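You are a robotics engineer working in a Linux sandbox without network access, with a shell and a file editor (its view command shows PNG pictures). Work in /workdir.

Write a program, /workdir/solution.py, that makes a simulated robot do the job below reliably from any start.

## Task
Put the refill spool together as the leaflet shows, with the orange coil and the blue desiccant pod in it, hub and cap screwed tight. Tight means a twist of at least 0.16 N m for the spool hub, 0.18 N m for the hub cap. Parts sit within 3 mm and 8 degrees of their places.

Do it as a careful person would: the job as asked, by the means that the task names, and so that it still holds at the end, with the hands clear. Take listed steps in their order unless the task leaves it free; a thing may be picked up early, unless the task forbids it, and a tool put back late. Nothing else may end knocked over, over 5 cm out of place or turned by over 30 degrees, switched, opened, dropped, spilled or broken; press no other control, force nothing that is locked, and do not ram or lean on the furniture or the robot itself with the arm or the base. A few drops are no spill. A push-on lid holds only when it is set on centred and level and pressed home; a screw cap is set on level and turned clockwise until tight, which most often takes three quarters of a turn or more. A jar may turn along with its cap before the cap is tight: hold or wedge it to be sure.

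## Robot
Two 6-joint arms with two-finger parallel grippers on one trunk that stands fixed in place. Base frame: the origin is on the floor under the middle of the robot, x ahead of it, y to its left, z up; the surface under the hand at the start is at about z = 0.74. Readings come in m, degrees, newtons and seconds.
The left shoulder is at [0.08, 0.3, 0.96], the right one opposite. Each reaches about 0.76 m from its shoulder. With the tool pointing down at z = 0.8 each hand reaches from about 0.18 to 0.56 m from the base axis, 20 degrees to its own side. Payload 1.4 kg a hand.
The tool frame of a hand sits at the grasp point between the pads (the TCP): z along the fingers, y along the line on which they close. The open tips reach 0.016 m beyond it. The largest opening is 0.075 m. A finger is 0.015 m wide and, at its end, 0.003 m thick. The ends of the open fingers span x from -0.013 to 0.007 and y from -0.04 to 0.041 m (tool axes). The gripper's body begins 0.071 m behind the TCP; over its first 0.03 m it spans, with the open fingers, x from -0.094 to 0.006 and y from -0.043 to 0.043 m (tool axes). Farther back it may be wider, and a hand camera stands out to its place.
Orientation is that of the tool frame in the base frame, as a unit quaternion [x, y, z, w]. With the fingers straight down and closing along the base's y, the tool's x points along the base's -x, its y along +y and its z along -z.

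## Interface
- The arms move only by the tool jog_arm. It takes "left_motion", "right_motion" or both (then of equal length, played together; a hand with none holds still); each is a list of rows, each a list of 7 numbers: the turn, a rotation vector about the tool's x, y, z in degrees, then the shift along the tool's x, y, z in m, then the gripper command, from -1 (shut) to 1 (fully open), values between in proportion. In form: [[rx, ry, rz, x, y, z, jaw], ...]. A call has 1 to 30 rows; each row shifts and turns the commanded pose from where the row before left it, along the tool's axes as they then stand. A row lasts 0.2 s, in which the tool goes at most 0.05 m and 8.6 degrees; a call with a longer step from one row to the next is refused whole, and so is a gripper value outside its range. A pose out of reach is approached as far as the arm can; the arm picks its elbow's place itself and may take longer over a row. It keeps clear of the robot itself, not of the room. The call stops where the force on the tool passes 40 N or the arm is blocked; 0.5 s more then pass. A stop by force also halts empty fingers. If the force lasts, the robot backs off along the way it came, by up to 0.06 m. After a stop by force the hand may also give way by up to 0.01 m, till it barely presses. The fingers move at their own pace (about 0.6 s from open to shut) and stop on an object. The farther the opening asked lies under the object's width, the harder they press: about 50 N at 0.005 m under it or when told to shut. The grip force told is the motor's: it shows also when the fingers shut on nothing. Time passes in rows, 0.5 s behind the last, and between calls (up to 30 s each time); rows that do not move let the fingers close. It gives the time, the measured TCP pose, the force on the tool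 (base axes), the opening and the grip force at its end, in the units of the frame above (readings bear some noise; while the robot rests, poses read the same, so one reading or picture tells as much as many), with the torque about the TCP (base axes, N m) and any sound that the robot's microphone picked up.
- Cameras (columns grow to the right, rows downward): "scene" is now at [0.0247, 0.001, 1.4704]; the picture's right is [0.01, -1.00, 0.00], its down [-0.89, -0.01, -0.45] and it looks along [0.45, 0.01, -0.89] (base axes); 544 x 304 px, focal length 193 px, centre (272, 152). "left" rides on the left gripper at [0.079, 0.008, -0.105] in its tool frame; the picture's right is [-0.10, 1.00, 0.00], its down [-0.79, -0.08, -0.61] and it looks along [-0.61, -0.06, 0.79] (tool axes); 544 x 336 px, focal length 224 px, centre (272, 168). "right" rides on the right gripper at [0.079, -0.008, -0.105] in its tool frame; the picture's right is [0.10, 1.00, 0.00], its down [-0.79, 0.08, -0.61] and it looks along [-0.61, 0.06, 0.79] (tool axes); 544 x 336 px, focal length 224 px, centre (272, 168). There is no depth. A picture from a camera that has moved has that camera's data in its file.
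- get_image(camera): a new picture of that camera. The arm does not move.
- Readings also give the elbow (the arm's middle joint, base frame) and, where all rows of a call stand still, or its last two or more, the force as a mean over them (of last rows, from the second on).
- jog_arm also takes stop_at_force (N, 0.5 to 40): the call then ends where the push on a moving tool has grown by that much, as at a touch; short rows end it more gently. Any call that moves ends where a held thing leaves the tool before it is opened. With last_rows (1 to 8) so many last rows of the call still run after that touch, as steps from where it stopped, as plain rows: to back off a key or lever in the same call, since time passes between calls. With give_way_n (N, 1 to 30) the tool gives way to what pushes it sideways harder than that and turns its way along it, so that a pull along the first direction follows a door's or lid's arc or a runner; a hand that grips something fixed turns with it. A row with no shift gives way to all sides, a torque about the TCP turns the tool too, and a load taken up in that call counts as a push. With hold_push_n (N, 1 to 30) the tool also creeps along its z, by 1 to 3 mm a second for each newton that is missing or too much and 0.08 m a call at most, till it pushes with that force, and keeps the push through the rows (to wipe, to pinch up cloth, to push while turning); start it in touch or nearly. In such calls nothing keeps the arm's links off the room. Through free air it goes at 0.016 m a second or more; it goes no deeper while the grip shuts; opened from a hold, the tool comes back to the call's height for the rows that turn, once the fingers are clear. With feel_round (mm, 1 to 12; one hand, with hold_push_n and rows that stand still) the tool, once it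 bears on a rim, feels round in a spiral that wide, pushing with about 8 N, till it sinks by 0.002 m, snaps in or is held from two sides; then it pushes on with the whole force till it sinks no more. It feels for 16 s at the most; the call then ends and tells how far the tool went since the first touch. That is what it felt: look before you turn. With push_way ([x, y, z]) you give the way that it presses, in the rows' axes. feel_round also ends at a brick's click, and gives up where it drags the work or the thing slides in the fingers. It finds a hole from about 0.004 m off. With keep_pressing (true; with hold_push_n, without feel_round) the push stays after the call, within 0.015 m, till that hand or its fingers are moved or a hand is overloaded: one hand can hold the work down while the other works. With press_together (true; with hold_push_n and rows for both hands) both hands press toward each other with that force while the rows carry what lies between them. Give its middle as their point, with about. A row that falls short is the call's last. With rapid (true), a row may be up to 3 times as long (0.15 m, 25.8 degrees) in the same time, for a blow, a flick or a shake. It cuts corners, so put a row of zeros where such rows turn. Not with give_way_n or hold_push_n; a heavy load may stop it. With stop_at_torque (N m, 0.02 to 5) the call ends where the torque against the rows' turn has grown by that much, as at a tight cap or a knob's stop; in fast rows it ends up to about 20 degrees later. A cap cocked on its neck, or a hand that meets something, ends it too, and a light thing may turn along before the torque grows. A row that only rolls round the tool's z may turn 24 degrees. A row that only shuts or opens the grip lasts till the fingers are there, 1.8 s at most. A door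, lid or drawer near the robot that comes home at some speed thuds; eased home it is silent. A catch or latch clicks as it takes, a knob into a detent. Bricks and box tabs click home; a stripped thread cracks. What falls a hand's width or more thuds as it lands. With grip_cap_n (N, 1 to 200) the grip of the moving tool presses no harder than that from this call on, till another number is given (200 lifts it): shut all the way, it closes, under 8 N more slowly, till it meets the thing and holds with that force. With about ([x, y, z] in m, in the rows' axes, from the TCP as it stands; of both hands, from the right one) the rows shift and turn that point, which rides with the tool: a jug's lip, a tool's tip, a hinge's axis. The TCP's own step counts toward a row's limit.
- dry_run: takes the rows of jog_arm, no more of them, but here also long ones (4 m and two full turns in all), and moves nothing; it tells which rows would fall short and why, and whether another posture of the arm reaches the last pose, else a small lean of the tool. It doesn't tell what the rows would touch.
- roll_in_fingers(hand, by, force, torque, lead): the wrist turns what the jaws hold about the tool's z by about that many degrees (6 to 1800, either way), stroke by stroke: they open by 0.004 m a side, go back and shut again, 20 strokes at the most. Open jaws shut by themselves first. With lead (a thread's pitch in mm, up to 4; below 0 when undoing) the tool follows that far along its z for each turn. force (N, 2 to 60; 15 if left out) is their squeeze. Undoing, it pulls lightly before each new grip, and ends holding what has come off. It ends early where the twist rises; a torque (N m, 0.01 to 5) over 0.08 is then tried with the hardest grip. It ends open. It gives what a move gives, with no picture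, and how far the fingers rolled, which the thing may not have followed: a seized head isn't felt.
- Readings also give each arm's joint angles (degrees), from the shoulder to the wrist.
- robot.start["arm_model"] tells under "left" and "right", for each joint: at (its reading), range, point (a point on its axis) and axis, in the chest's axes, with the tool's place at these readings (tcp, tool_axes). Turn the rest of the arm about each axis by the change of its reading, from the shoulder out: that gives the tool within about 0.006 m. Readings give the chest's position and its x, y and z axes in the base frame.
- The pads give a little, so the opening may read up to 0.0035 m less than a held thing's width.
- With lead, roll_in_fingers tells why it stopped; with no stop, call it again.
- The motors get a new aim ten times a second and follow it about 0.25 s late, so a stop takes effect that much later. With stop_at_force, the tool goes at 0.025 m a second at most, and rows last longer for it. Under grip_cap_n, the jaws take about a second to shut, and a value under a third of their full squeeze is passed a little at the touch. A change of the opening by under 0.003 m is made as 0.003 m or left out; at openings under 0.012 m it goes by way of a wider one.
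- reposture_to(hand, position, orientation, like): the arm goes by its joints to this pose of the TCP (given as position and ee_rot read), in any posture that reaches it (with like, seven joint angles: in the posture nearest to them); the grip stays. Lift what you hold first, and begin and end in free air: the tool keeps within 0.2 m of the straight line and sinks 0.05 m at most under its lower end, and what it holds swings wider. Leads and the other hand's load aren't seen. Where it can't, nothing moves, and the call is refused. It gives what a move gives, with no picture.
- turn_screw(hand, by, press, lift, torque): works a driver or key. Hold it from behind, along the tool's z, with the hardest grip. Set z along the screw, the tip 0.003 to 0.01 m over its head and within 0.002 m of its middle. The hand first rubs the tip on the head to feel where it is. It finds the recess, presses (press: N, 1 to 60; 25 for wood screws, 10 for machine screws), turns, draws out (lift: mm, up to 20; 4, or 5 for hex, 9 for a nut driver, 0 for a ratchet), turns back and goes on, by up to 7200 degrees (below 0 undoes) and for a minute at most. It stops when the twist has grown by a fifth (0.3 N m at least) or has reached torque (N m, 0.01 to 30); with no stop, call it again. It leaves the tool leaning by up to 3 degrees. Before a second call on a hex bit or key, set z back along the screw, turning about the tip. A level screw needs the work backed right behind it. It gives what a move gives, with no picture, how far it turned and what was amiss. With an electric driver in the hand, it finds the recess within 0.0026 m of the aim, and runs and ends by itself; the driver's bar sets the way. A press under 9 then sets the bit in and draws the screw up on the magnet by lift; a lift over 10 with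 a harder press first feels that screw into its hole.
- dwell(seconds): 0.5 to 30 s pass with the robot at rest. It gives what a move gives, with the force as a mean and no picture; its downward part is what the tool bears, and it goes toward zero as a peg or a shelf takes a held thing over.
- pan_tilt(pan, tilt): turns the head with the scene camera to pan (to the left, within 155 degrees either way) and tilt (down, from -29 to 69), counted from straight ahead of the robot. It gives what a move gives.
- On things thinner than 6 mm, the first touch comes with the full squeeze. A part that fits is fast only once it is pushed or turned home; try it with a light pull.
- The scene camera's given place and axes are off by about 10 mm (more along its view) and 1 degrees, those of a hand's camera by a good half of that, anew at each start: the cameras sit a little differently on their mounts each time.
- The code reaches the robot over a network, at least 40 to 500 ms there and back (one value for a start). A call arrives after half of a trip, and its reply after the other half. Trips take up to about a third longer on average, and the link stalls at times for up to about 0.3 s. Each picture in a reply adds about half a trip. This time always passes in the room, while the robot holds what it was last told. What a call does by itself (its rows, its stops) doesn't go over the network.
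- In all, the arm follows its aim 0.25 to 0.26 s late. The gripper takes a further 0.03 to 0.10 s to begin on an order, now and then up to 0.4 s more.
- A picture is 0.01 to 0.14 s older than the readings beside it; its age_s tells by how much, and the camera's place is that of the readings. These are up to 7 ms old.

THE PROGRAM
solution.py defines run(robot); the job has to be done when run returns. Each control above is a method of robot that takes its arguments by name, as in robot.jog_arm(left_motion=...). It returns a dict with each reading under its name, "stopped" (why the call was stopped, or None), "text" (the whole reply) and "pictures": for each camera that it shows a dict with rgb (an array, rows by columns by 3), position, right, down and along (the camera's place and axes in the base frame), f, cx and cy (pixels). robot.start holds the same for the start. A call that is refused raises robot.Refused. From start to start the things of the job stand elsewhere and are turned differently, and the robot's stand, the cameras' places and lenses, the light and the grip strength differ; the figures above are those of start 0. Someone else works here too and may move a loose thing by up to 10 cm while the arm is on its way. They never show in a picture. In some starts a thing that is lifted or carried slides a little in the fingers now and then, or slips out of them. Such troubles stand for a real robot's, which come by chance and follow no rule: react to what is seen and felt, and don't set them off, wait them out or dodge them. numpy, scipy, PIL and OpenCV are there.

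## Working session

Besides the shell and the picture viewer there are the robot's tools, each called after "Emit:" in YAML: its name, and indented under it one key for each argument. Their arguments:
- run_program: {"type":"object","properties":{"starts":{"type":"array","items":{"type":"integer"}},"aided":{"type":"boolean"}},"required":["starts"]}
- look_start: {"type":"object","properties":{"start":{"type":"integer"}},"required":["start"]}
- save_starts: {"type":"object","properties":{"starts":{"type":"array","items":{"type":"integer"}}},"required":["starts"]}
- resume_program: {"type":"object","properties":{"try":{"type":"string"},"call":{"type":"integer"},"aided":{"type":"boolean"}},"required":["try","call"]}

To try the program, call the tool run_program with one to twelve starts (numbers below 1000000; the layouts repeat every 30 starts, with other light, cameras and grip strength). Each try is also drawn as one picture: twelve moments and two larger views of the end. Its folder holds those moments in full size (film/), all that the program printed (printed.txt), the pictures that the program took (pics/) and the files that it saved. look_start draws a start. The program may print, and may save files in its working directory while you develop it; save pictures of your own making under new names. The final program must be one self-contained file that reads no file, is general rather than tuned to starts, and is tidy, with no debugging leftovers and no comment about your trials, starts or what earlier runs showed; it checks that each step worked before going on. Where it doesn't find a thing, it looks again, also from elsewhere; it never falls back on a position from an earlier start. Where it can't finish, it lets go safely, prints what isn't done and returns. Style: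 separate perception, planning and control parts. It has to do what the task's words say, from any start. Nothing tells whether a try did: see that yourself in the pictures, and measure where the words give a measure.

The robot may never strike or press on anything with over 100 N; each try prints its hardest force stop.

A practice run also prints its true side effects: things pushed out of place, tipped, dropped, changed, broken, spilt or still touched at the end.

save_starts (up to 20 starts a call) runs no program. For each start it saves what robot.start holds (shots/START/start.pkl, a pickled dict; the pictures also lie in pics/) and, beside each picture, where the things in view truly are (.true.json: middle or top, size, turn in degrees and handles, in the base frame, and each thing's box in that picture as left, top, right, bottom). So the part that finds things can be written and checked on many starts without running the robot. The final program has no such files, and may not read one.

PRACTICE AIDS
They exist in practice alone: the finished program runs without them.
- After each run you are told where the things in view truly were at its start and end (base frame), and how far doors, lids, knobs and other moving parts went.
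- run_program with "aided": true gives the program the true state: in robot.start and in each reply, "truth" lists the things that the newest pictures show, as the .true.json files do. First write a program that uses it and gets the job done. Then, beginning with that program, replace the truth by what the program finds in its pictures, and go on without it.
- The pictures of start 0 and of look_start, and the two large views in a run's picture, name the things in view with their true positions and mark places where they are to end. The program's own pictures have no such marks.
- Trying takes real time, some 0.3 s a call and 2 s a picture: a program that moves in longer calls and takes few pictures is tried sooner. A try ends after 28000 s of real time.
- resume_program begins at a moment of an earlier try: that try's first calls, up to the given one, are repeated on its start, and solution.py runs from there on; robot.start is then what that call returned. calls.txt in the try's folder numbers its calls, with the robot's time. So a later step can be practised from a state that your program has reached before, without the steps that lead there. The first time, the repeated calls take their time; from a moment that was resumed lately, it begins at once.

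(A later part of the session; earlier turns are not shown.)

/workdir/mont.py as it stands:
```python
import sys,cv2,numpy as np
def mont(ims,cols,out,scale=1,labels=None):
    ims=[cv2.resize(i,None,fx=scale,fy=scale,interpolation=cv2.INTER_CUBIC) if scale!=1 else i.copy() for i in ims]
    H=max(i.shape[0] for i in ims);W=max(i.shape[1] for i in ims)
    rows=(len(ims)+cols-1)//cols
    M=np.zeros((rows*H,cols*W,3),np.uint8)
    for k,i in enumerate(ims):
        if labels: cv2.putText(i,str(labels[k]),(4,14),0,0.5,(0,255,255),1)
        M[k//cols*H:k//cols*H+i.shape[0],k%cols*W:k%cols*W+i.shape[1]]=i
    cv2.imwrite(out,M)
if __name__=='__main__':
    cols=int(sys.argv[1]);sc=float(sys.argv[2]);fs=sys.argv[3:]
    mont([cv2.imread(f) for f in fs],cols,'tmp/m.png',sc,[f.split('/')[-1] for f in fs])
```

```bash
mkdir -p /workdir/src; cd /workdir/src; cat > a_head.py <<'EOF'
"""Assemble the refill spool: base, coil, hub (screwed), pod, top flange, cap (screwed).

The file has five parts: geometry, perception, planning, control and the job itself.
Lengths are in metres, angles in radians, poses are 4 x 4 matrices in the base frame.
"""
from collections import namedtuple

import cv2
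import numpy as np
from scipy import ndimage
from scipy.optimize import least_squares
from scipy.spatial.transform import Rotation

DEG = np.pi / 180
UP = np.array([0.0, 0.0, 1.0])
TABLE = 0.74
SIDES = ("left", "right")


class Trouble(Exception):
    """A step did not work out."""


EOF
cat > b_geom.py <<'EOF'
# ======================================================================================
# Geometry
# ======================================================================================

def unit(v):
    return v / np.linalg.norm(v, axis=-1, keepdims=True)


def wrap(angle):
    return (angle + np.pi) % (2 * np.pi) - np.pi


def turn(rotvec):
    return Rotation.from_rotvec(rotvec).as_matrix()


def turn_of(matrix):
    return Rotation.from_matrix(matrix).as_rotvec()


def about(axis, angle):
    """Rotation matrices about axis 0, 1 or 2 for an angle or an array of angles."""
    angle = np.asarray(angle, float)
    i, j = (axis + 1) % 3, (axis + 2) % 3
    matrix = np.zeros(angle.shape + (3, 3))
    matrix[..., axis, axis] = 1
    matrix[..., i, i] = matrix[..., j, j] = np.cos(angle)
    matrix[..., j, i] = np.sin(angle)
    matrix[..., i, j] = -np.sin(angle)
    return matrix


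def frame(rotation=np.eye(3), position=(0, 0, 0)):
    rotation, position = np.asarray(rotation, float), np.asarray(position, float)
    pose = np.zeros(np.broadcast_shapes(rotation.shape[:-2], position.shape[:-1]) + (4, 4))
    pose[..., :3, :3], pose[..., :3, 3], pose[..., 3, 3] = rotation, position, 1
    return pose


def small_frame(six):
    """The pose with shift six[:3] and rotation vector six[3:]."""
    return frame(turn(six[3:6]), six[:3])


def inverse(pose):
    return np.linalg.inv(pose)


def carry(pose, points):
    """Points given in a pose's own frame, seen from outside."""
    return points @ np.swapaxes(pose[..., :3, :3], -1, -2) + pose[..., None, :3, 3]


def shifted(pose, shift):
    return frame(pose[..., :3, :3], pose[..., :3, 3] + shift)


def raised(pose, height):
    return shifted(pose, height * UP)


def blend(a, b, share):
    rotation = a[:3, :3] @ turn(share * turn_of(a[:3, :3].T @ b[:3, :3]))
    return frame(rotation, a[:3, 3] + share * (b[:3, 3] - a[:3, 3]))


def apart(a, b):
    """Distance and angle between two poses."""
    return np.linalg.norm(a[:3, 3] - b[:3, 3]), np.linalg.norm(turn_of(a[:3, :3].T @ b[:3, :3]))


def swing(start, end):
    """The least rotation that takes one unit vector to another."""
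    normal = np.cross(start, end)
    sine = np.linalg.norm(normal)
    if sine < 1e-9:
        return np.eye(3) if start @ end > 0 else about(0, np.pi)
    return turn(normal / sine * np.arctan2(sine, start @ end))


def tool_axes(yaw, lean):
    """Fingers down, facing along yaw and leaning forward (away from the camera) by lean."""
    return about(2, yaw) @ about(1, np.pi - np.asarray(lean, float))


class Kinematics:
    """Closed-form kinematics of one arm, with angles counted from its square posture."""

    SQUARE = np.array([0, 0, 90, 90, 90, 0]) * DEG

    def __init__(self, model, chest):
        joints = [i for i, axis in enumerate(model["axis"]) if np.linalg.norm(axis) > 0.5]
        pose, points = frame(position=chest), []
        for i, square in zip(joints, self.SQUARE):
            point = np.array(model["point"][i])
            points.append(carry(pose, point[None])[0])
            rotation = turn(unit(np.array(model["axis"][i])) * (square - model["at"][i] * DEG))
            pose = pose @ frame(rotation, point - rotation @ point)
        tcp = carry(pose, np.array([model["tcp"]]))[0]
        self.root = np.append(points[0][:2], points[1][2])
        wrist = np.array([points[5][0], points[5][1], points[4][2]])
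        self.links = np.diff([self.root, points[1], points[2], points[3], wrist], axis=0) * [1, 0, 1]
        self.hand = tool_axes(0, 0).T @ (tcp - wrist) * [1, 0, 1]
        self.limits = np.array([model["range"][i] for i in joints]) * DEG - self.SQUARE[:, None]
        self.straight = np.arctan2(self.links[2, 2], self.links[2, 0]) - np.pi / 2

    def _chain(self, q):
        """Points on the six axes, the axes' directions and the tool pose."""
        q = np.asarray(q, float)
        plane = about(2, q[..., 0])
        pitches = np.cumsum(q[..., 1:4], axis=-1)
        turns = [plane] + [plane @ about(1, pitches[..., i]) for i in range(3)]
        points = [self.root + 0 * q[..., :3]]
        for rotation, link in zip(turns, self.links):
            points.append(points[-1] + rotation @ link)
        wrist = turns[3] @ about(0, q[..., 4])
        rotation = wrist @ about(2, q[..., 5]) @ tool_axes(0, 0)
        axes = [plane[..., 2]] + [plane[..., 1]] * 3 + [wrist[..., 0], wrist[..., 2]]
        return points + points[-1:], axes, frame(rotation, points[-1] + rotation @ self.hand)

    def forward(self, q):
        return self._chain(q)[2]

    def joint_torques(self, q, point, force, torque=np.zeros(3)):
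        """What each joint has to give for a force at a point, and a torque."""
        points, axes, _ = self._chain(q)
        return np.array([a @ (np.cross(point - p, force) + torque) for p, a in zip(points, axes)])

    def backward(self, pose):
        """Joint angles for poses (elbow up); the elbow is straight where they are too far."""
        rotation = pose[..., :3, :3]
        wrist = pose[..., :3, 3] - rotation @ self.hand - self.root
        heading = np.arctan2(wrist[..., 1], wrist[..., 0])
        local = about(2, -heading) @ rotation @ tool_axes(0, 0).T
        pitch = np.arctan2(local[..., 0, 2], local[..., 2, 2])
        tilt = -np.arcsin(np.clip(local[..., 1, 2], -1, 1))
        roll = np.arctan2(local[..., 1, 0], local[..., 1, 1])
        drop = about(1, pitch) @ self.links[3]
        out = np.hypot(wrist[..., 0], wrist[..., 1]) - self.links[0, 0] - drop[..., 0]
        up = wrist[..., 2] - drop[..., 2]
        upper, fore = np.linalg.norm(self.links[1:3], axis=1)
        bend = np.arccos(np.clip((out ** 2 + up ** 2 - upper ** 2 - fore ** 2) / (2 * upper * fore), -1, 1))
        shoulder = np.arctan2(out, up) - np.arctan2(fore * np.sin(bend), upper + fore * np.cos(bend))
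        elbow = bend + self.straight
        return np.stack([heading, shoulder, elbow, pitch - shoulder - elbow, tilt, roll], axis=-1)

    def margin(self, q):
        """How far joint angles stay from their limits and from the stretched elbow."""
        to_limits = np.minimum(q - self.limits[:, 0], self.limits[:, 1] - q).min(axis=-1)
        return np.minimum(to_limits, 0.5 * (q[..., 2] - self.straight - 12 * DEG))


class ArmModel:
    """Kinematics plus the errors of the readings: joint zeros, a misplaced root and hand."""

    SPREAD = np.concatenate([np.array([0.7, 1.2, 1.2, 3, 3, 3]) * DEG,
                             [0.012, 0.008, 0.008, 0.5 * DEG, 1.0 * DEG, 0.5 * DEG],
                             [0.001, 0.001, 0.003, 0.4 * DEG, 0.4 * DEG, 0.4 * DEG]])

    def __init__(self, kinematics, errors=np.zeros(18)):
        self.kinematics, self.errors = kinematics, errors
        root = frame(position=kinematics.root)
        self._root = root @ small_frame(errors[6:12]) @ inverse(root)
        self._hand = small_frame(errors[12:18])

    def forward(self, q):
        return self._root @ self.kinematics.forward(q + self.errors[:6]) @ self._hand

    def backward(self, pose):
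        return self.kinematics.backward(inverse(self._root) @ pose @ inverse(self._hand)) - self.errors[:6]

    def margin(self, pose):
        """Room in the joints at tool poses; below zero they are out of reach."""
        q = self.backward(pose)
        return np.minimum(self.kinematics.margin(q), self.kinematics.margin(q + self.errors[:6]))

    def heading(self, point):
        """The direction in which the arm points to get to a place."""
        way = np.asarray(point)[..., :2] - self.kinematics.root[:2]
        return np.arctan2(way[..., 1], way[..., 0])


EOF
cat > e_ctrl.py <<'EOF'
# ======================================================================================
# Control
# ======================================================================================

class Link:
    """The connection to the robot; it keeps the newest readings."""

    def __init__(self, robot):
        self.robot, self.readings = robot, robot.start

    def call(self, name, **arguments):
        try:
            reply = getattr(self.robot, name)(**arguments)
        except self.robot.Refused as refusal:
            raise Trouble(f"{name} was refused: {refusal}") from refusal
        if "left_position" in reply:
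            self.readings = reply
        return reply


class Arm:
    """One arm. Its joints are springs with friction, so every aim is set beyond the goal."""

    STIFFNESS = np.array([80.0, 80.0, 80.0, 10.0, 10.0, 10.0])
    FRICTION = np.array([0.35, 1.1, 1.0, 0.7, 0.6, 0.55]) * DEG
    FULL_GAP = 0.075

    def __init__(self, link, side):
        self.link, self.side = link, side
        start = link.robot.start
        self.kinematics = Kinematics(start["arm_model"][side], np.round(start["chest position"], 3))
        self.model = ArmModel(self.kinematics)
        self.aim = self.read_pose()
        self.lag = {1: self.FRICTION.copy(), -1: self.FRICTION.copy()}
        self.opening = self.FULL_GAP
        self.load = None

    # ---- readings

    def read_pose(self):
        readings = self.link.readings
        return frame(Rotation.from_quat(readings[self.side + "_ee_rot"]).as_matrix(),
                     readings[self.side + "_position"])

    def joints(self):
        return self.kinematics.backward(self.read_pose())

    def pose(self):
        return self.model.forward(self.joints())

    def gap(self):
        return self.link.readings[self.side + "_finger_gap"]

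    # ---- aims

    def play(self, aims, **options):
        """Send the motors through these joint aims, one row each or more for long steps."""
        jaw = float(np.clip(2 * self.opening / self.FULL_GAP - 1, -1, 1))
        rows = []
        for q in aims:
            start, goal = self.aim, self.kinematics.forward(q)
            distance, angle = apart(start, goal)
            count = int(max(distance / 0.045, angle / (8 * DEG))) + 1
            for i in range(1, count + 1):
                pose = blend(start, goal, i / count)
                step = inverse(self.aim) @ pose
                rows.append([*map(float, turn_of(step[:3, :3]) / DEG), *map(float, step[:3, 3]), jaw])
                self.aim = pose
        for first in range(0, len(rows), 30):
            reply = self.link.call("jog_arm", **{self.side + "_motion": rows[first:first + 30]}, **options)
            if reply["stopped"]:
                raise Trouble(f"the {self.side} arm was stopped: {reply['stopped']}")

    def bearing(self, q):
        """The aim at which the joints rest at q with what the hand carries."""
        if self.load is None:
            return q
        weight, centre = self.load
        point = carry(self.kinematics.forward(q), centre[None])[0]
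        return q + self.kinematics.joint_torques(q, point, weight * UP) / self.STIFFNESS

    def lead(self, way):
        """How far the aims must run ahead of joints that are to move this way."""
        return np.clip(way / (0.08 * DEG), -1, 1) * np.where(way > 0, self.lag[1], self.lag[-1])

    def follow(self, path, learn=True):
        """Take the joints along a path, let them come to rest and ease off the lead."""
        path = np.vstack([self.joints(), path])
        ways = np.diff(path, axis=0)
        if len(ways) > 1:
            ways *= 4
        aims = [self.bearing(q) + self.lead(way) for q, way in zip(path[1:], ways)]
        first = [self.bearing(path[0]) + 0.8 * self.lead(ways[0])] if len(ways) > 1 else []
        self.play(first + aims + aims[-1:] * 3 + [self.bearing(path[-1])])
        short = path[-1] - self.joints()
        for sign, lag in self.lag.items():
            pushed = (sign * ways[-1] > 0.08 * DEG) & learn
            lag[pushed] += 0.7 * sign * short[pushed]
            np.clip(lag, 0.3 * self.FRICTION, 2.2 * self.FRICTION, out=lag)

    def settle(self, goal, within=0.0007, tries=5):
        """Correct the joints until the tool is this near to its goal."""
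        q = self.model.backward(goal)
        for _ in range(tries):
            distance, angle = apart(self.pose(), goal)
            if distance < within and angle < within / 0.1:
                break
            self.follow([q])
        return apart(self.pose(), goal)[0]

    def slide(self, goal, step=0.008, learn=True):
        """Move the tool along a straight line."""
        start = self.pose()
        distance, angle = apart(start, goal)
        count = int(max(distance / step, angle * 0.2 / step)) + 1
        self.follow([self.model.backward(blend(start, goal, i / count)) for i in range(1, count + 1)], learn)

    def travel(self, goal, step=0.03):
        """Move by the joints to a pose, never sinking below the straight way there."""
        start, first, last = self.pose(), self.joints(), self.model.backward(goal)
        distance, angle = apart(start, goal)
        count = int(max(distance / step, angle * 0.22 / step)) + 3
        path = []
        for share in 0.5 - 0.5 * np.cos(np.pi * np.arange(1, count + 1) / count):
            q = first + share * (last - first)
            pose = self.model.forward(q)
            lifted = raised(pose, max(0, blend(start, goal, share)[2, 3] - pose[2, 3]))
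            path.append(self.model.backward(lifted) if self.model.margin(lifted) > 0 else q)
        self.follow(path, learn=False)

    def set_opening(self, opening, **options):
        self.opening = opening
        self.play([self.kinematics.backward(self.aim)] * 2, **options)


EOF
cd ..; cat > devlog.py <<'EOF'
import pickle
np.set_printoptions(precision=4, suppress=True, linewidth=200)
LOG=[];TRUTH={}
class Spy:
    def __init__(s,robot):
        s.r=robot;s.start=robot.start;s.Refused=robot.Refused;s.n=0;s.note('start',{},robot.start)
    def note(s,name,kw,rep):
        for t in rep.get('truth') or []: TRUTH[t['name']]=t
        LOG.append((name,kw,rep));return rep
    def __getattr__(s,name):
        def f(**kw):
            s.n+=1
            return s.note(name,kw,getattr(s.r,name)(**kw))
        return f
def save(): pickle.dump(LOG,open('log.pkl','wb'))
EOF
cat > exp4.py <<'EOF'
def run(robot):
    link=Link(Spy(robot));L=Arm(link,'left');R=Arm(link,'right')
    out=open('out.txt','w')
    def P(*a): print(*a,file=out,flush=True)
    rng=np.random.default_rng(0)
    try:
        P('fk check',apart(L.kinematics.forward(L.joints()),L.read_pose()),L.joints()/DEG,link.readings['left_joint angles'])
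        for k in range(6):
            g=frame(tool_axes(rng.uniform(-60,60)*DEG,rng.uniform(0,30)*DEG),[rng.uniform(.35,.5),rng.uniform(.2,.4),.90])
            def e(g): return '%s %.2f'%(((L.pose()-g)[:3,3]*1000).round(1),apart(L.pose(),g)[1]/DEG)
            L.travel(g); s='travel '+e(g)
            for i in range(3): L.follow([L.model.backward(g)]); s+=' | '+e(g)
            P(s); s='   down'
            for dz in (.03,.01,.01,.005):
                g=raised(g,-dz);L.slide(g);s+=' | '+e(g)
            P(s); s='   nudge'
            for i in range(3):
                g=shifted(g,np.r_[rng.normal(size=2)*.002,0]);L.follow([L.model.backward(g)]);s+=' | '+e(g)
            P(s);P('   ',(L.lag[1]/DEG).round(2),(L.lag[-1]/DEG).round(2))
        # stiffness: press on the table
        L.set_opening(0)
        for yaw,lean,x in ((0,15,.40),(0,30,.45),(80,30,.40)):
            g=frame(tool_axes(yaw*DEG,lean*DEG),[x,.45,.80]);L.travel(raised(g,.03));L.slide(raised(g,-.035))
            g=raised(g,-.035);q0=L.model.backward(g);pt=carry(g,np.array([[0,0,.016]]))[0]
            for F in (0,4,8,12,16,20,24,16,8,0):
                a=q0+L.kinematics.joint_torques(q0,pt,-F*UP)/L.STIFFNESS
                L.play([a]*5)
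                q=L.joints();pt2=carry(L.read_pose(),np.array([[0,0,.016]]))[0];Fm=np.array(link.readings['left_mean force'])
                P(F,(pt2*1000).round(1),'dq',((a-q)/DEG).round(2),'F',Fm,'T',link.readings['left_wrist_torque'],'tau/N',L.kinematics.joint_torques(q,pt2,-UP).round(3))
            L.slide(raised(g,.06))
        L.set_opening(.075)
        # hub close-ups
        hub=np.array(TRUTH['spool hub']['centre']);hy=TRUTH['spool hub']['yaw']*DEG
        L.travel(frame(tool_axes(0,15*DEG),[.4,.35,.9]))
        for yaw,lean,back,z in ((0,15,.03,.80),(0,25,.0,.785),(-50,15,.0,.79),(70,15,0,.79),(0,0,-.02,.79)):
            Rm=tool_axes(yaw*DEG,lean*DEG);g=frame(Rm,np.r_[hub[:2]-(Rm[:2,0]*(0.035-back)),z])
            L.travel(raised(g,.05));L.slide(g);link.call('get_image',camera='left');L.slide(raised(g,.05))
        # side view of the left gripper
        L.travel(frame(tool_axes(0,0),[.4,.12,.92]))
        R.travel(frame(tool_axes(80*DEG,45*DEG),[.37,-.12,.98]));link.call('get_image',camera='right')
        L.travel(frame(tool_axes(80*DEG,0),[.4,.12,.92]));link.call('get_image',camera='right')
        L.travel(frame(tool_axes(-90*DEG,0),[.4,.10,.92]));link.call('get_image',camera='right')
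    finally:
        save()
EOF
cat src/a_head.py src/b_geom.py src/e_ctrl.py devlog.py exp4.py > solution.py; python3 -c "import solution"
```

```text
(no output)
```

Emit:
run_program:
  starts: [1]
  aided: true

```text
start 1: the program ran to its end; ended at 324 s after 137 calls; force stops 0; side effects: none; picture: runs/007_start1/film.png
truly, at the start (base frame, m): spool base middle [0.336, 0.128, 0.748], turned 176.0 degrees; filament coil middle [0.497, 0.165, 0.757], turned -78.0 degrees; desiccant pod middle [0.41, -0.136, 0.765], turned -91.0 degrees; top flange middle [0.436, -0.269, 0.746], turned -23.0 degrees; spool hub middle [0.335, 0.283, 0.76], turned -92.0 degrees; hub cap middle [0.311, -0.12, 0.75], turned 58.0 degrees
truly, at the end (base frame, m): spool base middle [0.336, 0.128, 0.748], turned 176.0 degrees; filament coil middle [0.497, 0.165, 0.757], turned -78.0 degrees; desiccant pod middle [0.41, -0.136, 0.765], turned -91.0 degrees; top flange middle [0.436, -0.269, 0.746], turned -23.0 degrees; spool hub middle [0.275, 0.361, 0.76], turned 48.0 degrees; hub cap middle [0.311, -0.12, 0.75], turned 58.0 degrees; spool leaflet middle [0.688, -0.061, 0.873], turned -93.0 degrees
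```

```bash
cd /workdir; cat runs/007_start1/out.txt; python3 mont.py 3 1 $(ls runs/007_start1/pics/*.png | grep -v 000_)
```

```text
fk check (np.float64(2.9567071207633513e-05), np.float64(2.78047768951944e-17)) [-8.3532  3.5629  0.9568 -4.9253 -0.4048  8.0109] [8.3, 3.6, 0.0, 91.0, 85.1, 89.7, 8.1]
travel [-1.8  1.6 -2.3] 0.86 | [-0.6  0.7 -1.6] 0.39 | [-0.5  0.6 -1.4] 0.24 | [-0.2  0.5 -0.9] 0.24
   down | [-1.5  0.9 -2.2] 0.34 | [-0.6  1.5 -1. ] 0.29 | [-0.3  0.8  1.2] 0.25 | [-0.6  0.3 -0.4] 0.24
   nudge | [1.5 0.2 1.1] 0.42 | [-0.7  0.5 -1.1] 0.31 | [0.2 0.  0.5] 0.07
    [0.36 1.   0.57 0.66 0.6  0.59] [0.67 1.36 1.01 0.61 0.68 0.52]
travel [0.4 0.9 2. ] 0.50 | [-0.6  0.2  2. ] 0.15 | [0.9 0.1 1.1] 0.30 | [-1.9  0.1 -0.6] 0.38
   down | [-0.6  0.6 -0.4] 0.12 | [-1.5 -0.  -2.1] 0.47 | [ 0.1 -0.2  1.3] 0.30 | [ 0.2 -0.  -0.5] 0.05
   nudge | [-1.3  0.4 -1.8] 0.21 | [ 0.1 -0.1 -1.7] 0.29 | [-0.6 -0.9 -1.8] 0.27
    [0.44 1.55 0.3  0.54 0.6  0.61] [0.64 1.78 1.1  0.22 0.7  0.74]
travel [-0.7  0.9 -0.5] 0.41 | [-0.9  0.9 -0.8] 0.37 | [ 3.7 -0.   3.3] 0.78 | [-0.5 -0.2 -0.3] 0.29
   down | [-0.5 -0.  -0.4] 0.20 | [-0.3 -0.2 -2.3] 0.51 | [ 0.3 -0.5  1.3] 0.16 | [0.3 0.6 0.4] 0.16
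   nudge | [-0.4  0.2 -1.5] 0.21 | [ 0.7 -0.2  1.1] 0.32 | [-0.3 -0.3 -0. ] 0.08
    [0.45 1.16 0.4  0.62 0.59 0.76] [0.62 1.62 0.74 0.34 0.93 0.68]
travel [ 0.3 -0.2  2.6] 0.22 | [ 0.5 -0.1  0.4] 0.15 | [0.2 0.  2.6] 0.40 | [-0.2 -0.4 -0.1] 0.33
   down | [ 0.3 -0.3  1.4] 0.19 | [ 0.7  0.  -0.1] 0.20 | [0.2 0.5 0.4] 0.04 | [-0.9  0.2  0.5] 0.13
   nudge | [-1.3 -0.4  0.3] 0.13 | [-0.3 -0.5 -0.5] 0.23 | [-0.9  0.1 -1.5] 0.38
    [0.46 1.35 0.52 0.62 0.54 0.76] [0.62 1.28 1.04 0.81 0.98 0.8 ]
travel [-0.7 -0.8 -1.2] 0.27 | [-0.5 -0.1 -0.9] 0.40 | [-0.4  0.1 -1. ] 0.21 | [-0.4  0.2 -0.7] 0.13
   down | [ 0.2  0.3 -0.6] 0.20 | [ 0.8 -0.7 -0.3] 0.16 | [ 1.  -0.2 -0.1] 0.16 | [-0.3 -0.6  0.6] 0.12
   nudge | [ 1.2 -0.4  0.5] 0.48 | [-1.3 -1.2 -0.6] 0.31 | [ 1.  -0.3  0.1] 0.21
    [0.55 1.47 0.75 1.   0.67 0.53] [0.57 1.4  1.48 0.48 1.   0.94]
travel [ 1.   0.6 -0.6] 0.29 | [-2.4  0.4 -4. ] 0.61 | [ 0.8 -0.3  1. ] 0.21 | [ 0.6 -0.1  0.7] 0.18
   down | [-1.1  0.4 -1. ] 0.23 | [-1.3  0.3 -1. ] 0.45 | [-0.3 -0.2 -1.1] 0.38 | [-0.1 -0.  -0.5] 0.23
   nudge | [-0.6 -0.  -0.6] 0.22 | [-0.2 -0.3  0.9] 0.28 | [-1.8  0.1 -0.7] 0.27
    [0.56 1.37 0.3  0.76 0.59 0.48] [0.49 1.41 1.17 0.24 0.85 0.85]
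0 [403.5 450.6 750. ] dq [-0.11 -0.08  0.33 -0.58  0.02  0.13] F [0.62 0.02 0.21] T [0.0, -0.01, 0.02] tau/N [ 0.     0.355  0.207  0.02   0.002 -0.   ]
4 [398.5 447.7 747. ] dq [ 0.06  0.94  0.05  0.13 -0.15  0.01] F [0.73 0.45 1.47] T [-0.04, 0.03, -0.03] tau/N [ 0.     0.349  0.202  0.017  0.001 -0.   ]
8 [395.  446.5 742.4] dq [-0.06  1.3   0.48  0.63  0.05  0.04] F [0.57 0.37 3.78] T [-0.06, 0.1, 0.04] tau/N [ 0.     0.346  0.195  0.014  0.002 -0.001]
12 [395.  446.  741.8] dq [0.04 2.2  1.12 1.11 0.04 0.07] F [1.69 1.38 7.54] T [-0.11, 0.08, 0.0] tau/N [ 0.     0.345  0.195  0.013  0.002 -0.001]
16 [393.8 446.1 740.8] dq [ 0.    3.07  1.67  1.57 -0.01  0.13] F [-0.61 -0.15 10.59] T [-0.04, -0.02, -0.01] tau/N [ 0.     0.344  0.193  0.012  0.001 -0.001]
20 [393.5 446.3 740.2] dq [-0.05  4.03  2.2   2.21  0.04  0.07] F [ 0.66  0.65 14.24] T [-0.11, 0.12, 0.02] tau/N [ 0.     0.344  0.193  0.012  0.001 -0.001]
24 [392.9 446.1 739.7] dq [-0.06  4.89  2.94  2.47  0.09  0.09] F [ 1.19  0.95 17.72] T [-0.07, 0.14, 0.0] tau/N [ 0.     0.344  0.192  0.011  0.001 -0.001]
16 [393.9 445.9 740.9] dq [ 0.04  3.09  1.68  1.56 -0.01  0.09] F [-1.21 -0.21 11.7 ] T [-0.02, 0.04, -0.04] tau/N [ 0.     0.344  0.193  0.012  0.001 -0.001]
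8 [394.8 446.4 742.4] dq [-0.04  1.27  0.54  0.5   0.    0.03] F [-1.34 -0.6   6.09] T [0.01, 0.01, 0.0] tau/N [ 0.     0.345  0.195  0.013  0.002 -0.001]
0 [395.8 446.5 743.9] dq [ 0.03 -0.52 -0.64 -0.51 -0.1   0.07] F [-1.74 -0.68 -0.14] T [0.01, 0.02, -0.03] tau/N [ 0.     0.346  0.197  0.014  0.001 -0.   ]
0 [457.3 450.5 750.7] dq [ 0.   -0.11  0.21 -0.38 -0.25 -0.03] F [ 0.64  0.28 -0.17] T [0.0, 0.03, -0.03] tau/N [0.    0.404 0.256 0.082 0.018 0.   ]
4 [452.  449.6 748.2] dq [-0.14  0.97  0.78  0.63  0.15  0.12] F [0.27 0.18 1.75] T [0.0, -0.06, 0.04] tau/N [ 0.     0.399  0.251  0.077  0.018 -0.   ]
8 [450.2 448.7 746.2] dq [-0.07  2.03  1.19  2.76  0.43 -0.01] F [1.46 0.88 5.36] T [-0.05, 0.05, 0.01] tau/N [ 0.     0.397  0.248  0.076  0.018 -0.   ]
12 [449.4 448.9 745.2] dq [-0.09  2.98  2.1   4.37  0.75  0.06] F [1.17 0.32 8.53] T [-0.04, 0.03, 0.03] tau/N [ 0.     0.396  0.247  0.075  0.017 -0.   ]
16 [447.9 448.5 743.8] dq [-0.05  4.02  2.79  6.12  1.03  0.1 ] F [ 1.76  0.9  12.91] T [-0.09, 0.04, -0.03] tau/N [ 0.     0.395  0.245  0.074  0.017 -0.   ]
20 [447.  448.4 742.9] dq [-0.07  5.12  3.38  8.14  1.4   0.02] F [ 1.07  0.73 16.31] T [-0.1, 0.06, 0.05] tau/N [ 0.     0.394  0.244  0.073  0.017 -0.   ]
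24 [444.4 447.4 740.4] dq [-0.11  6.04  3.93  9.94  1.89  0.1 ] F [-0.1   0.02 20.62] T [-0.01, -0.07, -0.02] tau/N [ 0.     0.391  0.24   0.071  0.017 -0.   ]
16 [448.3 447.5 743.7] dq [ 0.03  4.03  2.69  6.29  1.14 -0.01] F [-0.66  0.57 16.23] T [-0.01, -0.01, -0.02] tau/N [ 0.     0.395  0.245  0.074  0.017 -0.   ]
8 [450.5 448.1 745.9] dq [ 0.05  1.93  1.3   2.66  0.34 -0.1 ] F [-0.86  0.16  8.93] T [-0.01, -0.01, -0.08] tau/N [ 0.     0.397  0.248  0.076  0.018 -0.   ]
0 [452.  447.8 748.1] dq [ 0.03 -0.18  0.09 -1.49 -0.18 -0.05] F [-2.15 -0.48  2.06] T [0.03, 0.01, -0.02] tau/N [ 0.     0.398  0.25   0.077  0.018 -0.   ]
0 [400.4 458.1 749.9] dq [-0.07 -0.16 -0.08  0.1  -0.    0.03] F [-0.06  0.05 -0.72] T [0.02, -0.03, 0.01] tau/N [ 0.     0.352  0.215  0.043 -0.045  0.   ]
4 [397.2 455.9 747.7] dq [-0.01  0.77  0.14  0.98 -0.82 -0.05] F [0.6  0.45 1.4 ] T [0.08, -0.07, 0.0] tau/N [ 0.     0.349  0.211  0.041 -0.045  0.   ]
8 [396.7 455.2 746.9] dq [-0.    1.73  0.62  2.13 -1.72  0.  ] F [1.73 1.42 4.48] T [-0.03, 0.07, -0.02] tau/N [ 0.     0.348  0.21   0.04  -0.044  0.   ]
12 [395.9 454.9 745.7] dq [-0.04  2.59  1.22  3.09 -2.65  0.06] F [1.44 1.41 8.07] T [0.03, 0.11, -0.06] tau/N [ 0.     0.347  0.209  0.039 -0.044  0.001]
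16 [394.7 454.6 745.2] dq [-0.13  3.52  1.91  3.77 -3.56 -0.04] F [ 1.08  1.04 11.3 ] T [0.02, 0.12, -0.03] tau/N [ 0.     0.346  0.207  0.038 -0.044  0.001]
20 [393.9 454.5 744. ] dq [-0.18  4.4   2.4   4.95 -4.52  0.06] F [ 2.01  1.38 16.35] T [0.0, 0.14, -0.04] tau/N [ 0.     0.345  0.206  0.038 -0.044  0.001]
24 [393.5 453.5 743.1] dq [-0.01  5.27  3.    5.91 -5.68 -0.06] F [ 0.44  1.51 19.3 ] T [0.05, 0.09, -0.07] tau/N [ 0.     0.344  0.205  0.037 -0.044  0.001]
16 [395.1 453.9 745. ] dq [ 0.03  3.53  1.8   3.95 -3.61 -0.01] F [ 0.23  1.27 13.95] T [0.01, 0.0, -0.05] tau/N [ 0.     0.346  0.207  0.038 -0.044  0.001]
8 [396.8 454.7 746.7] dq [ 0.02  1.77  0.53  2.21 -1.6   0.05] F [-1.07  0.79  7.72] T [0.05, -0.01, -0.05] tau/N [ 0.     0.348  0.21   0.041 -0.044  0.   ]
0 [397.8 455.8 748.3] dq [ 0.08 -0.11 -0.6   0.18  0.12  0.02] F [-0.09  0.63  1.37] T [-0.09, -0.04, -0.03] tau/N [ 0.     0.349  0.212  0.041 -0.045  0.   ]
```

View /workdir/tmp/m.png

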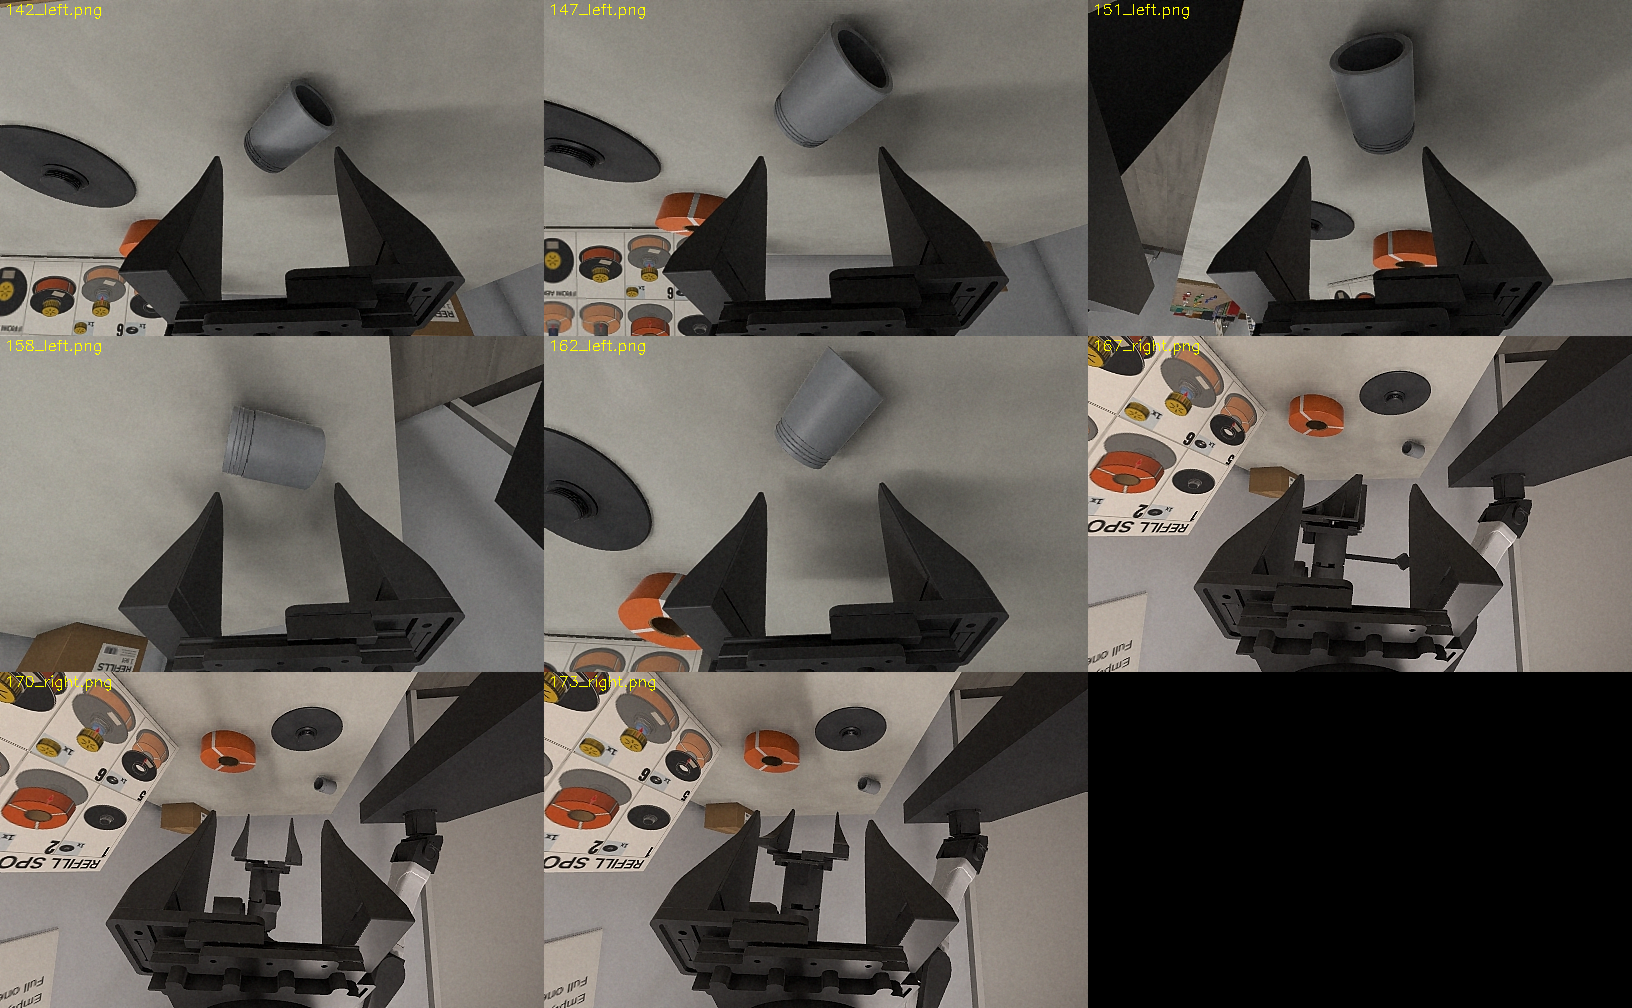

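```bash
cd /workdir && ls && wc -l src/* *.py && cat src/a_head.py src/b_geom.py
```

```text
dev.py
devlog.py
exp1.py
exp2.py
exp3.py
exp4.py
kin.py
kin0.py
lib0.py
mont.py
pics
runs
shots
solution.py
src
start0
tmp
vis0.py
   23 src/a_head.py
  182 src/b_geom.py
  135 src/e_ctrl.py
   15 dev.py
   15 devlog.py
   39 exp1.py
   45 exp2.py
   40 exp3.py
   44 exp4.py
   43 kin.py
   11 kin0.py
   44 lib0.py
   13 mont.py
  399 solution.py
   37 vis0.py
 1085 total
"""Assemble the refill spool: base, coil, hub (screwed), pod, top flange, cap (screwed).

The file has five parts: geometry, perception, planning, control and the job itself.
Lengths are in metres, angles in radians, poses are 4 x 4 matrices in the base frame.
"""
from collections import namedtuple

import cv2
import numpy as np
from scipy import ndimage
from scipy.optimize import least_squares
from scipy.spatial.transform import Rotation

DEG = np.pi / 180
UP = np.array([0.0, 0.0, 1.0])
TABLE = 0.74
SIDES = ("left", "right")


class Trouble(Exception):
    """A step did not work out."""


# ======================================================================================
# Geometry
# ======================================================================================

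def unit(v):
    return v / np.linalg.norm(v, axis=-1, keepdims=True)


def wrap(angle):
    return (angle + np.pi) % (2 * np.pi) - np.pi


def turn(rotvec):
    return Rotation.from_rotvec(rotvec).as_matrix()


def turn_of(matrix):
    return Rotation.from_matrix(matrix).as_rotvec()


def about(axis, angle):
    """Rotation matrices about axis 0, 1 or 2 for an angle or an array of angles."""
    angle = np.asarray(angle, float)
    i, j = (axis + 1) % 3, (axis + 2) % 3
    matrix = np.zeros(angle.shape + (3, 3))
    matrix[..., axis, axis] = 1
    matrix[..., i, i] = matrix[..., j, j] = np.cos(angle)
    matrix[..., j, i] = np.sin(angle)
    matrix[..., i, j] = -np.sin(angle)
    return matrix


def frame(rotation=np.eye(3), position=(0, 0, 0)):
    rotation, position = np.asarray(rotation, float), np.asarray(position, float)
    pose = np.zeros(np.broadcast_shapes(rotation.shape[:-2], position.shape[:-1]) + (4, 4))
    pose[..., :3, :3], pose[..., :3, 3], pose[..., 3, 3] = rotation, position, 1
    return pose


def small_frame(six):
    """The pose with shift six[:3] and rotation vector six[3:]."""
    return frame(turn(six[3:6]), six[:3])


def inverse(pose):
    return np.linalg.inv(pose)


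def carry(pose, points):
    """Points given in a pose's own frame, seen from outside."""
    return points @ np.swapaxes(pose[..., :3, :3], -1, -2) + pose[..., None, :3, 3]


def shifted(pose, shift):
    return frame(pose[..., :3, :3], pose[..., :3, 3] + shift)


def raised(pose, height):
    return shifted(pose, height * UP)


def blend(a, b, share):
    rotation = a[:3, :3] @ turn(share * turn_of(a[:3, :3].T @ b[:3, :3]))
    return frame(rotation, a[:3, 3] + share * (b[:3, 3] - a[:3, 3]))


def apart(a, b):
    """Distance and angle between two poses."""
    return np.linalg.norm(a[:3, 3] - b[:3, 3]), np.linalg.norm(turn_of(a[:3, :3].T @ b[:3, :3]))


def swing(start, end):
    """The least rotation that takes one unit vector to another."""
    normal = np.cross(start, end)
    sine = np.linalg.norm(normal)
    if sine < 1e-9:
        return np.eye(3) if start @ end > 0 else about(0, np.pi)
    return turn(normal / sine * np.arctan2(sine, start @ end))


def tool_axes(yaw, lean):
    """Fingers down, facing along yaw and leaning forward (away from the camera) by lean."""
    return about(2, yaw) @ about(1, np.pi - np.asarray(lean, float))


class Kinematics:
    """Closed-form kinematics of one arm, with angles counted from its square posture."""

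    SQUARE = np.array([0, 0, 90, 90, 90, 0]) * DEG

    def __init__(self, model, chest):
        joints = [i for i, axis in enumerate(model["axis"]) if np.linalg.norm(axis) > 0.5]
        pose, points = frame(position=chest), []
        for i, square in zip(joints, self.SQUARE):
            point = np.array(model["point"][i])
            points.append(carry(pose, point[None])[0])
            rotation = turn(unit(np.array(model["axis"][i])) * (square - model["at"][i] * DEG))
            pose = pose @ frame(rotation, point - rotation @ point)
        tcp = carry(pose, np.array([model["tcp"]]))[0]
        self.root = np.append(points[0][:2], points[1][2])
        wrist = np.array([points[5][0], points[5][1], points[4][2]])
        self.links = np.diff([self.root, points[1], points[2], points[3], wrist], axis=0) * [1, 0, 1]
        self.hand = tool_axes(0, 0).T @ (tcp - wrist) * [1, 0, 1]
        self.limits = np.array([model["range"][i] for i in joints]) * DEG - self.SQUARE[:, None]
        self.straight = np.arctan2(self.links[2, 2], self.links[2, 0]) - np.pi / 2

    def _chain(self, q):
        """Points on the six axes, the axes' directions and the tool pose."""
        q = np.asarray(q, float)
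        plane = about(2, q[..., 0])
        pitches = np.cumsum(q[..., 1:4], axis=-1)
        turns = [plane] + [plane @ about(1, pitches[..., i]) for i in range(3)]
        points = [self.root + 0 * q[..., :3]]
        for rotation, link in zip(turns, self.links):
            points.append(points[-1] + rotation @ link)
        wrist = turns[3] @ about(0, q[..., 4])
        rotation = wrist @ about(2, q[..., 5]) @ tool_axes(0, 0)
        axes = [plane[..., 2]] + [plane[..., 1]] * 3 + [wrist[..., 0], wrist[..., 2]]
        return points + points[-1:], axes, frame(rotation, points[-1] + rotation @ self.hand)

    def forward(self, q):
        return self._chain(q)[2]

    def joint_torques(self, q, point, force, torque=np.zeros(3)):
        """What each joint has to give for a force at a point, and a torque."""
        points, axes, _ = self._chain(q)
        return np.array([a @ (np.cross(point - p, force) + torque) for p, a in zip(points, axes)])

    def backward(self, pose):
        """Joint angles for poses (elbow up); the elbow is straight where they are too far."""
        rotation = pose[..., :3, :3]
        wrist = pose[..., :3, 3] - rotation @ self.hand - self.root
        heading = np.arctan2(wrist[..., 1], wrist[..., 0])
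        local = about(2, -heading) @ rotation @ tool_axes(0, 0).T
        pitch = np.arctan2(local[..., 0, 2], local[..., 2, 2])
        tilt = -np.arcsin(np.clip(local[..., 1, 2], -1, 1))
        roll = np.arctan2(local[..., 1, 0], local[..., 1, 1])
        drop = about(1, pitch) @ self.links[3]
        out = np.hypot(wrist[..., 0], wrist[..., 1]) - self.links[0, 0] - drop[..., 0]
        up = wrist[..., 2] - drop[..., 2]
        upper, fore = np.linalg.norm(self.links[1:3], axis=1)
        bend = np.arccos(np.clip((out ** 2 + up ** 2 - upper ** 2 - fore ** 2) / (2 * upper * fore), -1, 1))
        shoulder = np.arctan2(out, up) - np.arctan2(fore * np.sin(bend), upper + fore * np.cos(bend))
        elbow = bend + self.straight
        return np.stack([heading, shoulder, elbow, pitch - shoulder - elbow, tilt, roll], axis=-1)

    def margin(self, q):
        """How far joint angles stay from their limits and from the stretched elbow."""
        to_limits = np.minimum(q - self.limits[:, 0], self.limits[:, 1] - q).min(axis=-1)
        return np.minimum(to_limits, 0.5 * (q[..., 2] - self.straight - 12 * DEG))


class ArmModel:
    """Kinematics plus the errors of the readings: joint zeros, a misplaced root and hand."""

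    SPREAD = np.concatenate([np.array([0.7, 1.2, 1.2, 3, 3, 3]) * DEG,
                             [0.012, 0.008, 0.008, 0.5 * DEG, 1.0 * DEG, 0.5 * DEG],
                             [0.001, 0.001, 0.003, 0.4 * DEG, 0.4 * DEG, 0.4 * DEG]])

    def __init__(self, kinematics, errors=np.zeros(18)):
        self.kinematics, self.errors = kinematics, errors
        root = frame(position=kinematics.root)
        self._root = root @ small_frame(errors[6:12]) @ inverse(root)
        self._hand = small_frame(errors[12:18])

    def forward(self, q):
        return self._root @ self.kinematics.forward(q + self.errors[:6]) @ self._hand

    def backward(self, pose):
        return self.kinematics.backward(inverse(self._root) @ pose @ inverse(self._hand)) - self.errors[:6]

    def margin(self, pose):
        """Room in the joints at tool poses; below zero they are out of reach."""
        q = self.backward(pose)
        return np.minimum(self.kinematics.margin(q), self.kinematics.margin(q + self.errors[:6]))

    def heading(self, point):
        """The direction in which the arm points to get to a place."""
        way = np.asarray(point)[..., :2] - self.kinematics.root[:2]
        return np.arctan2(way[..., 1], way[..., 0])
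```

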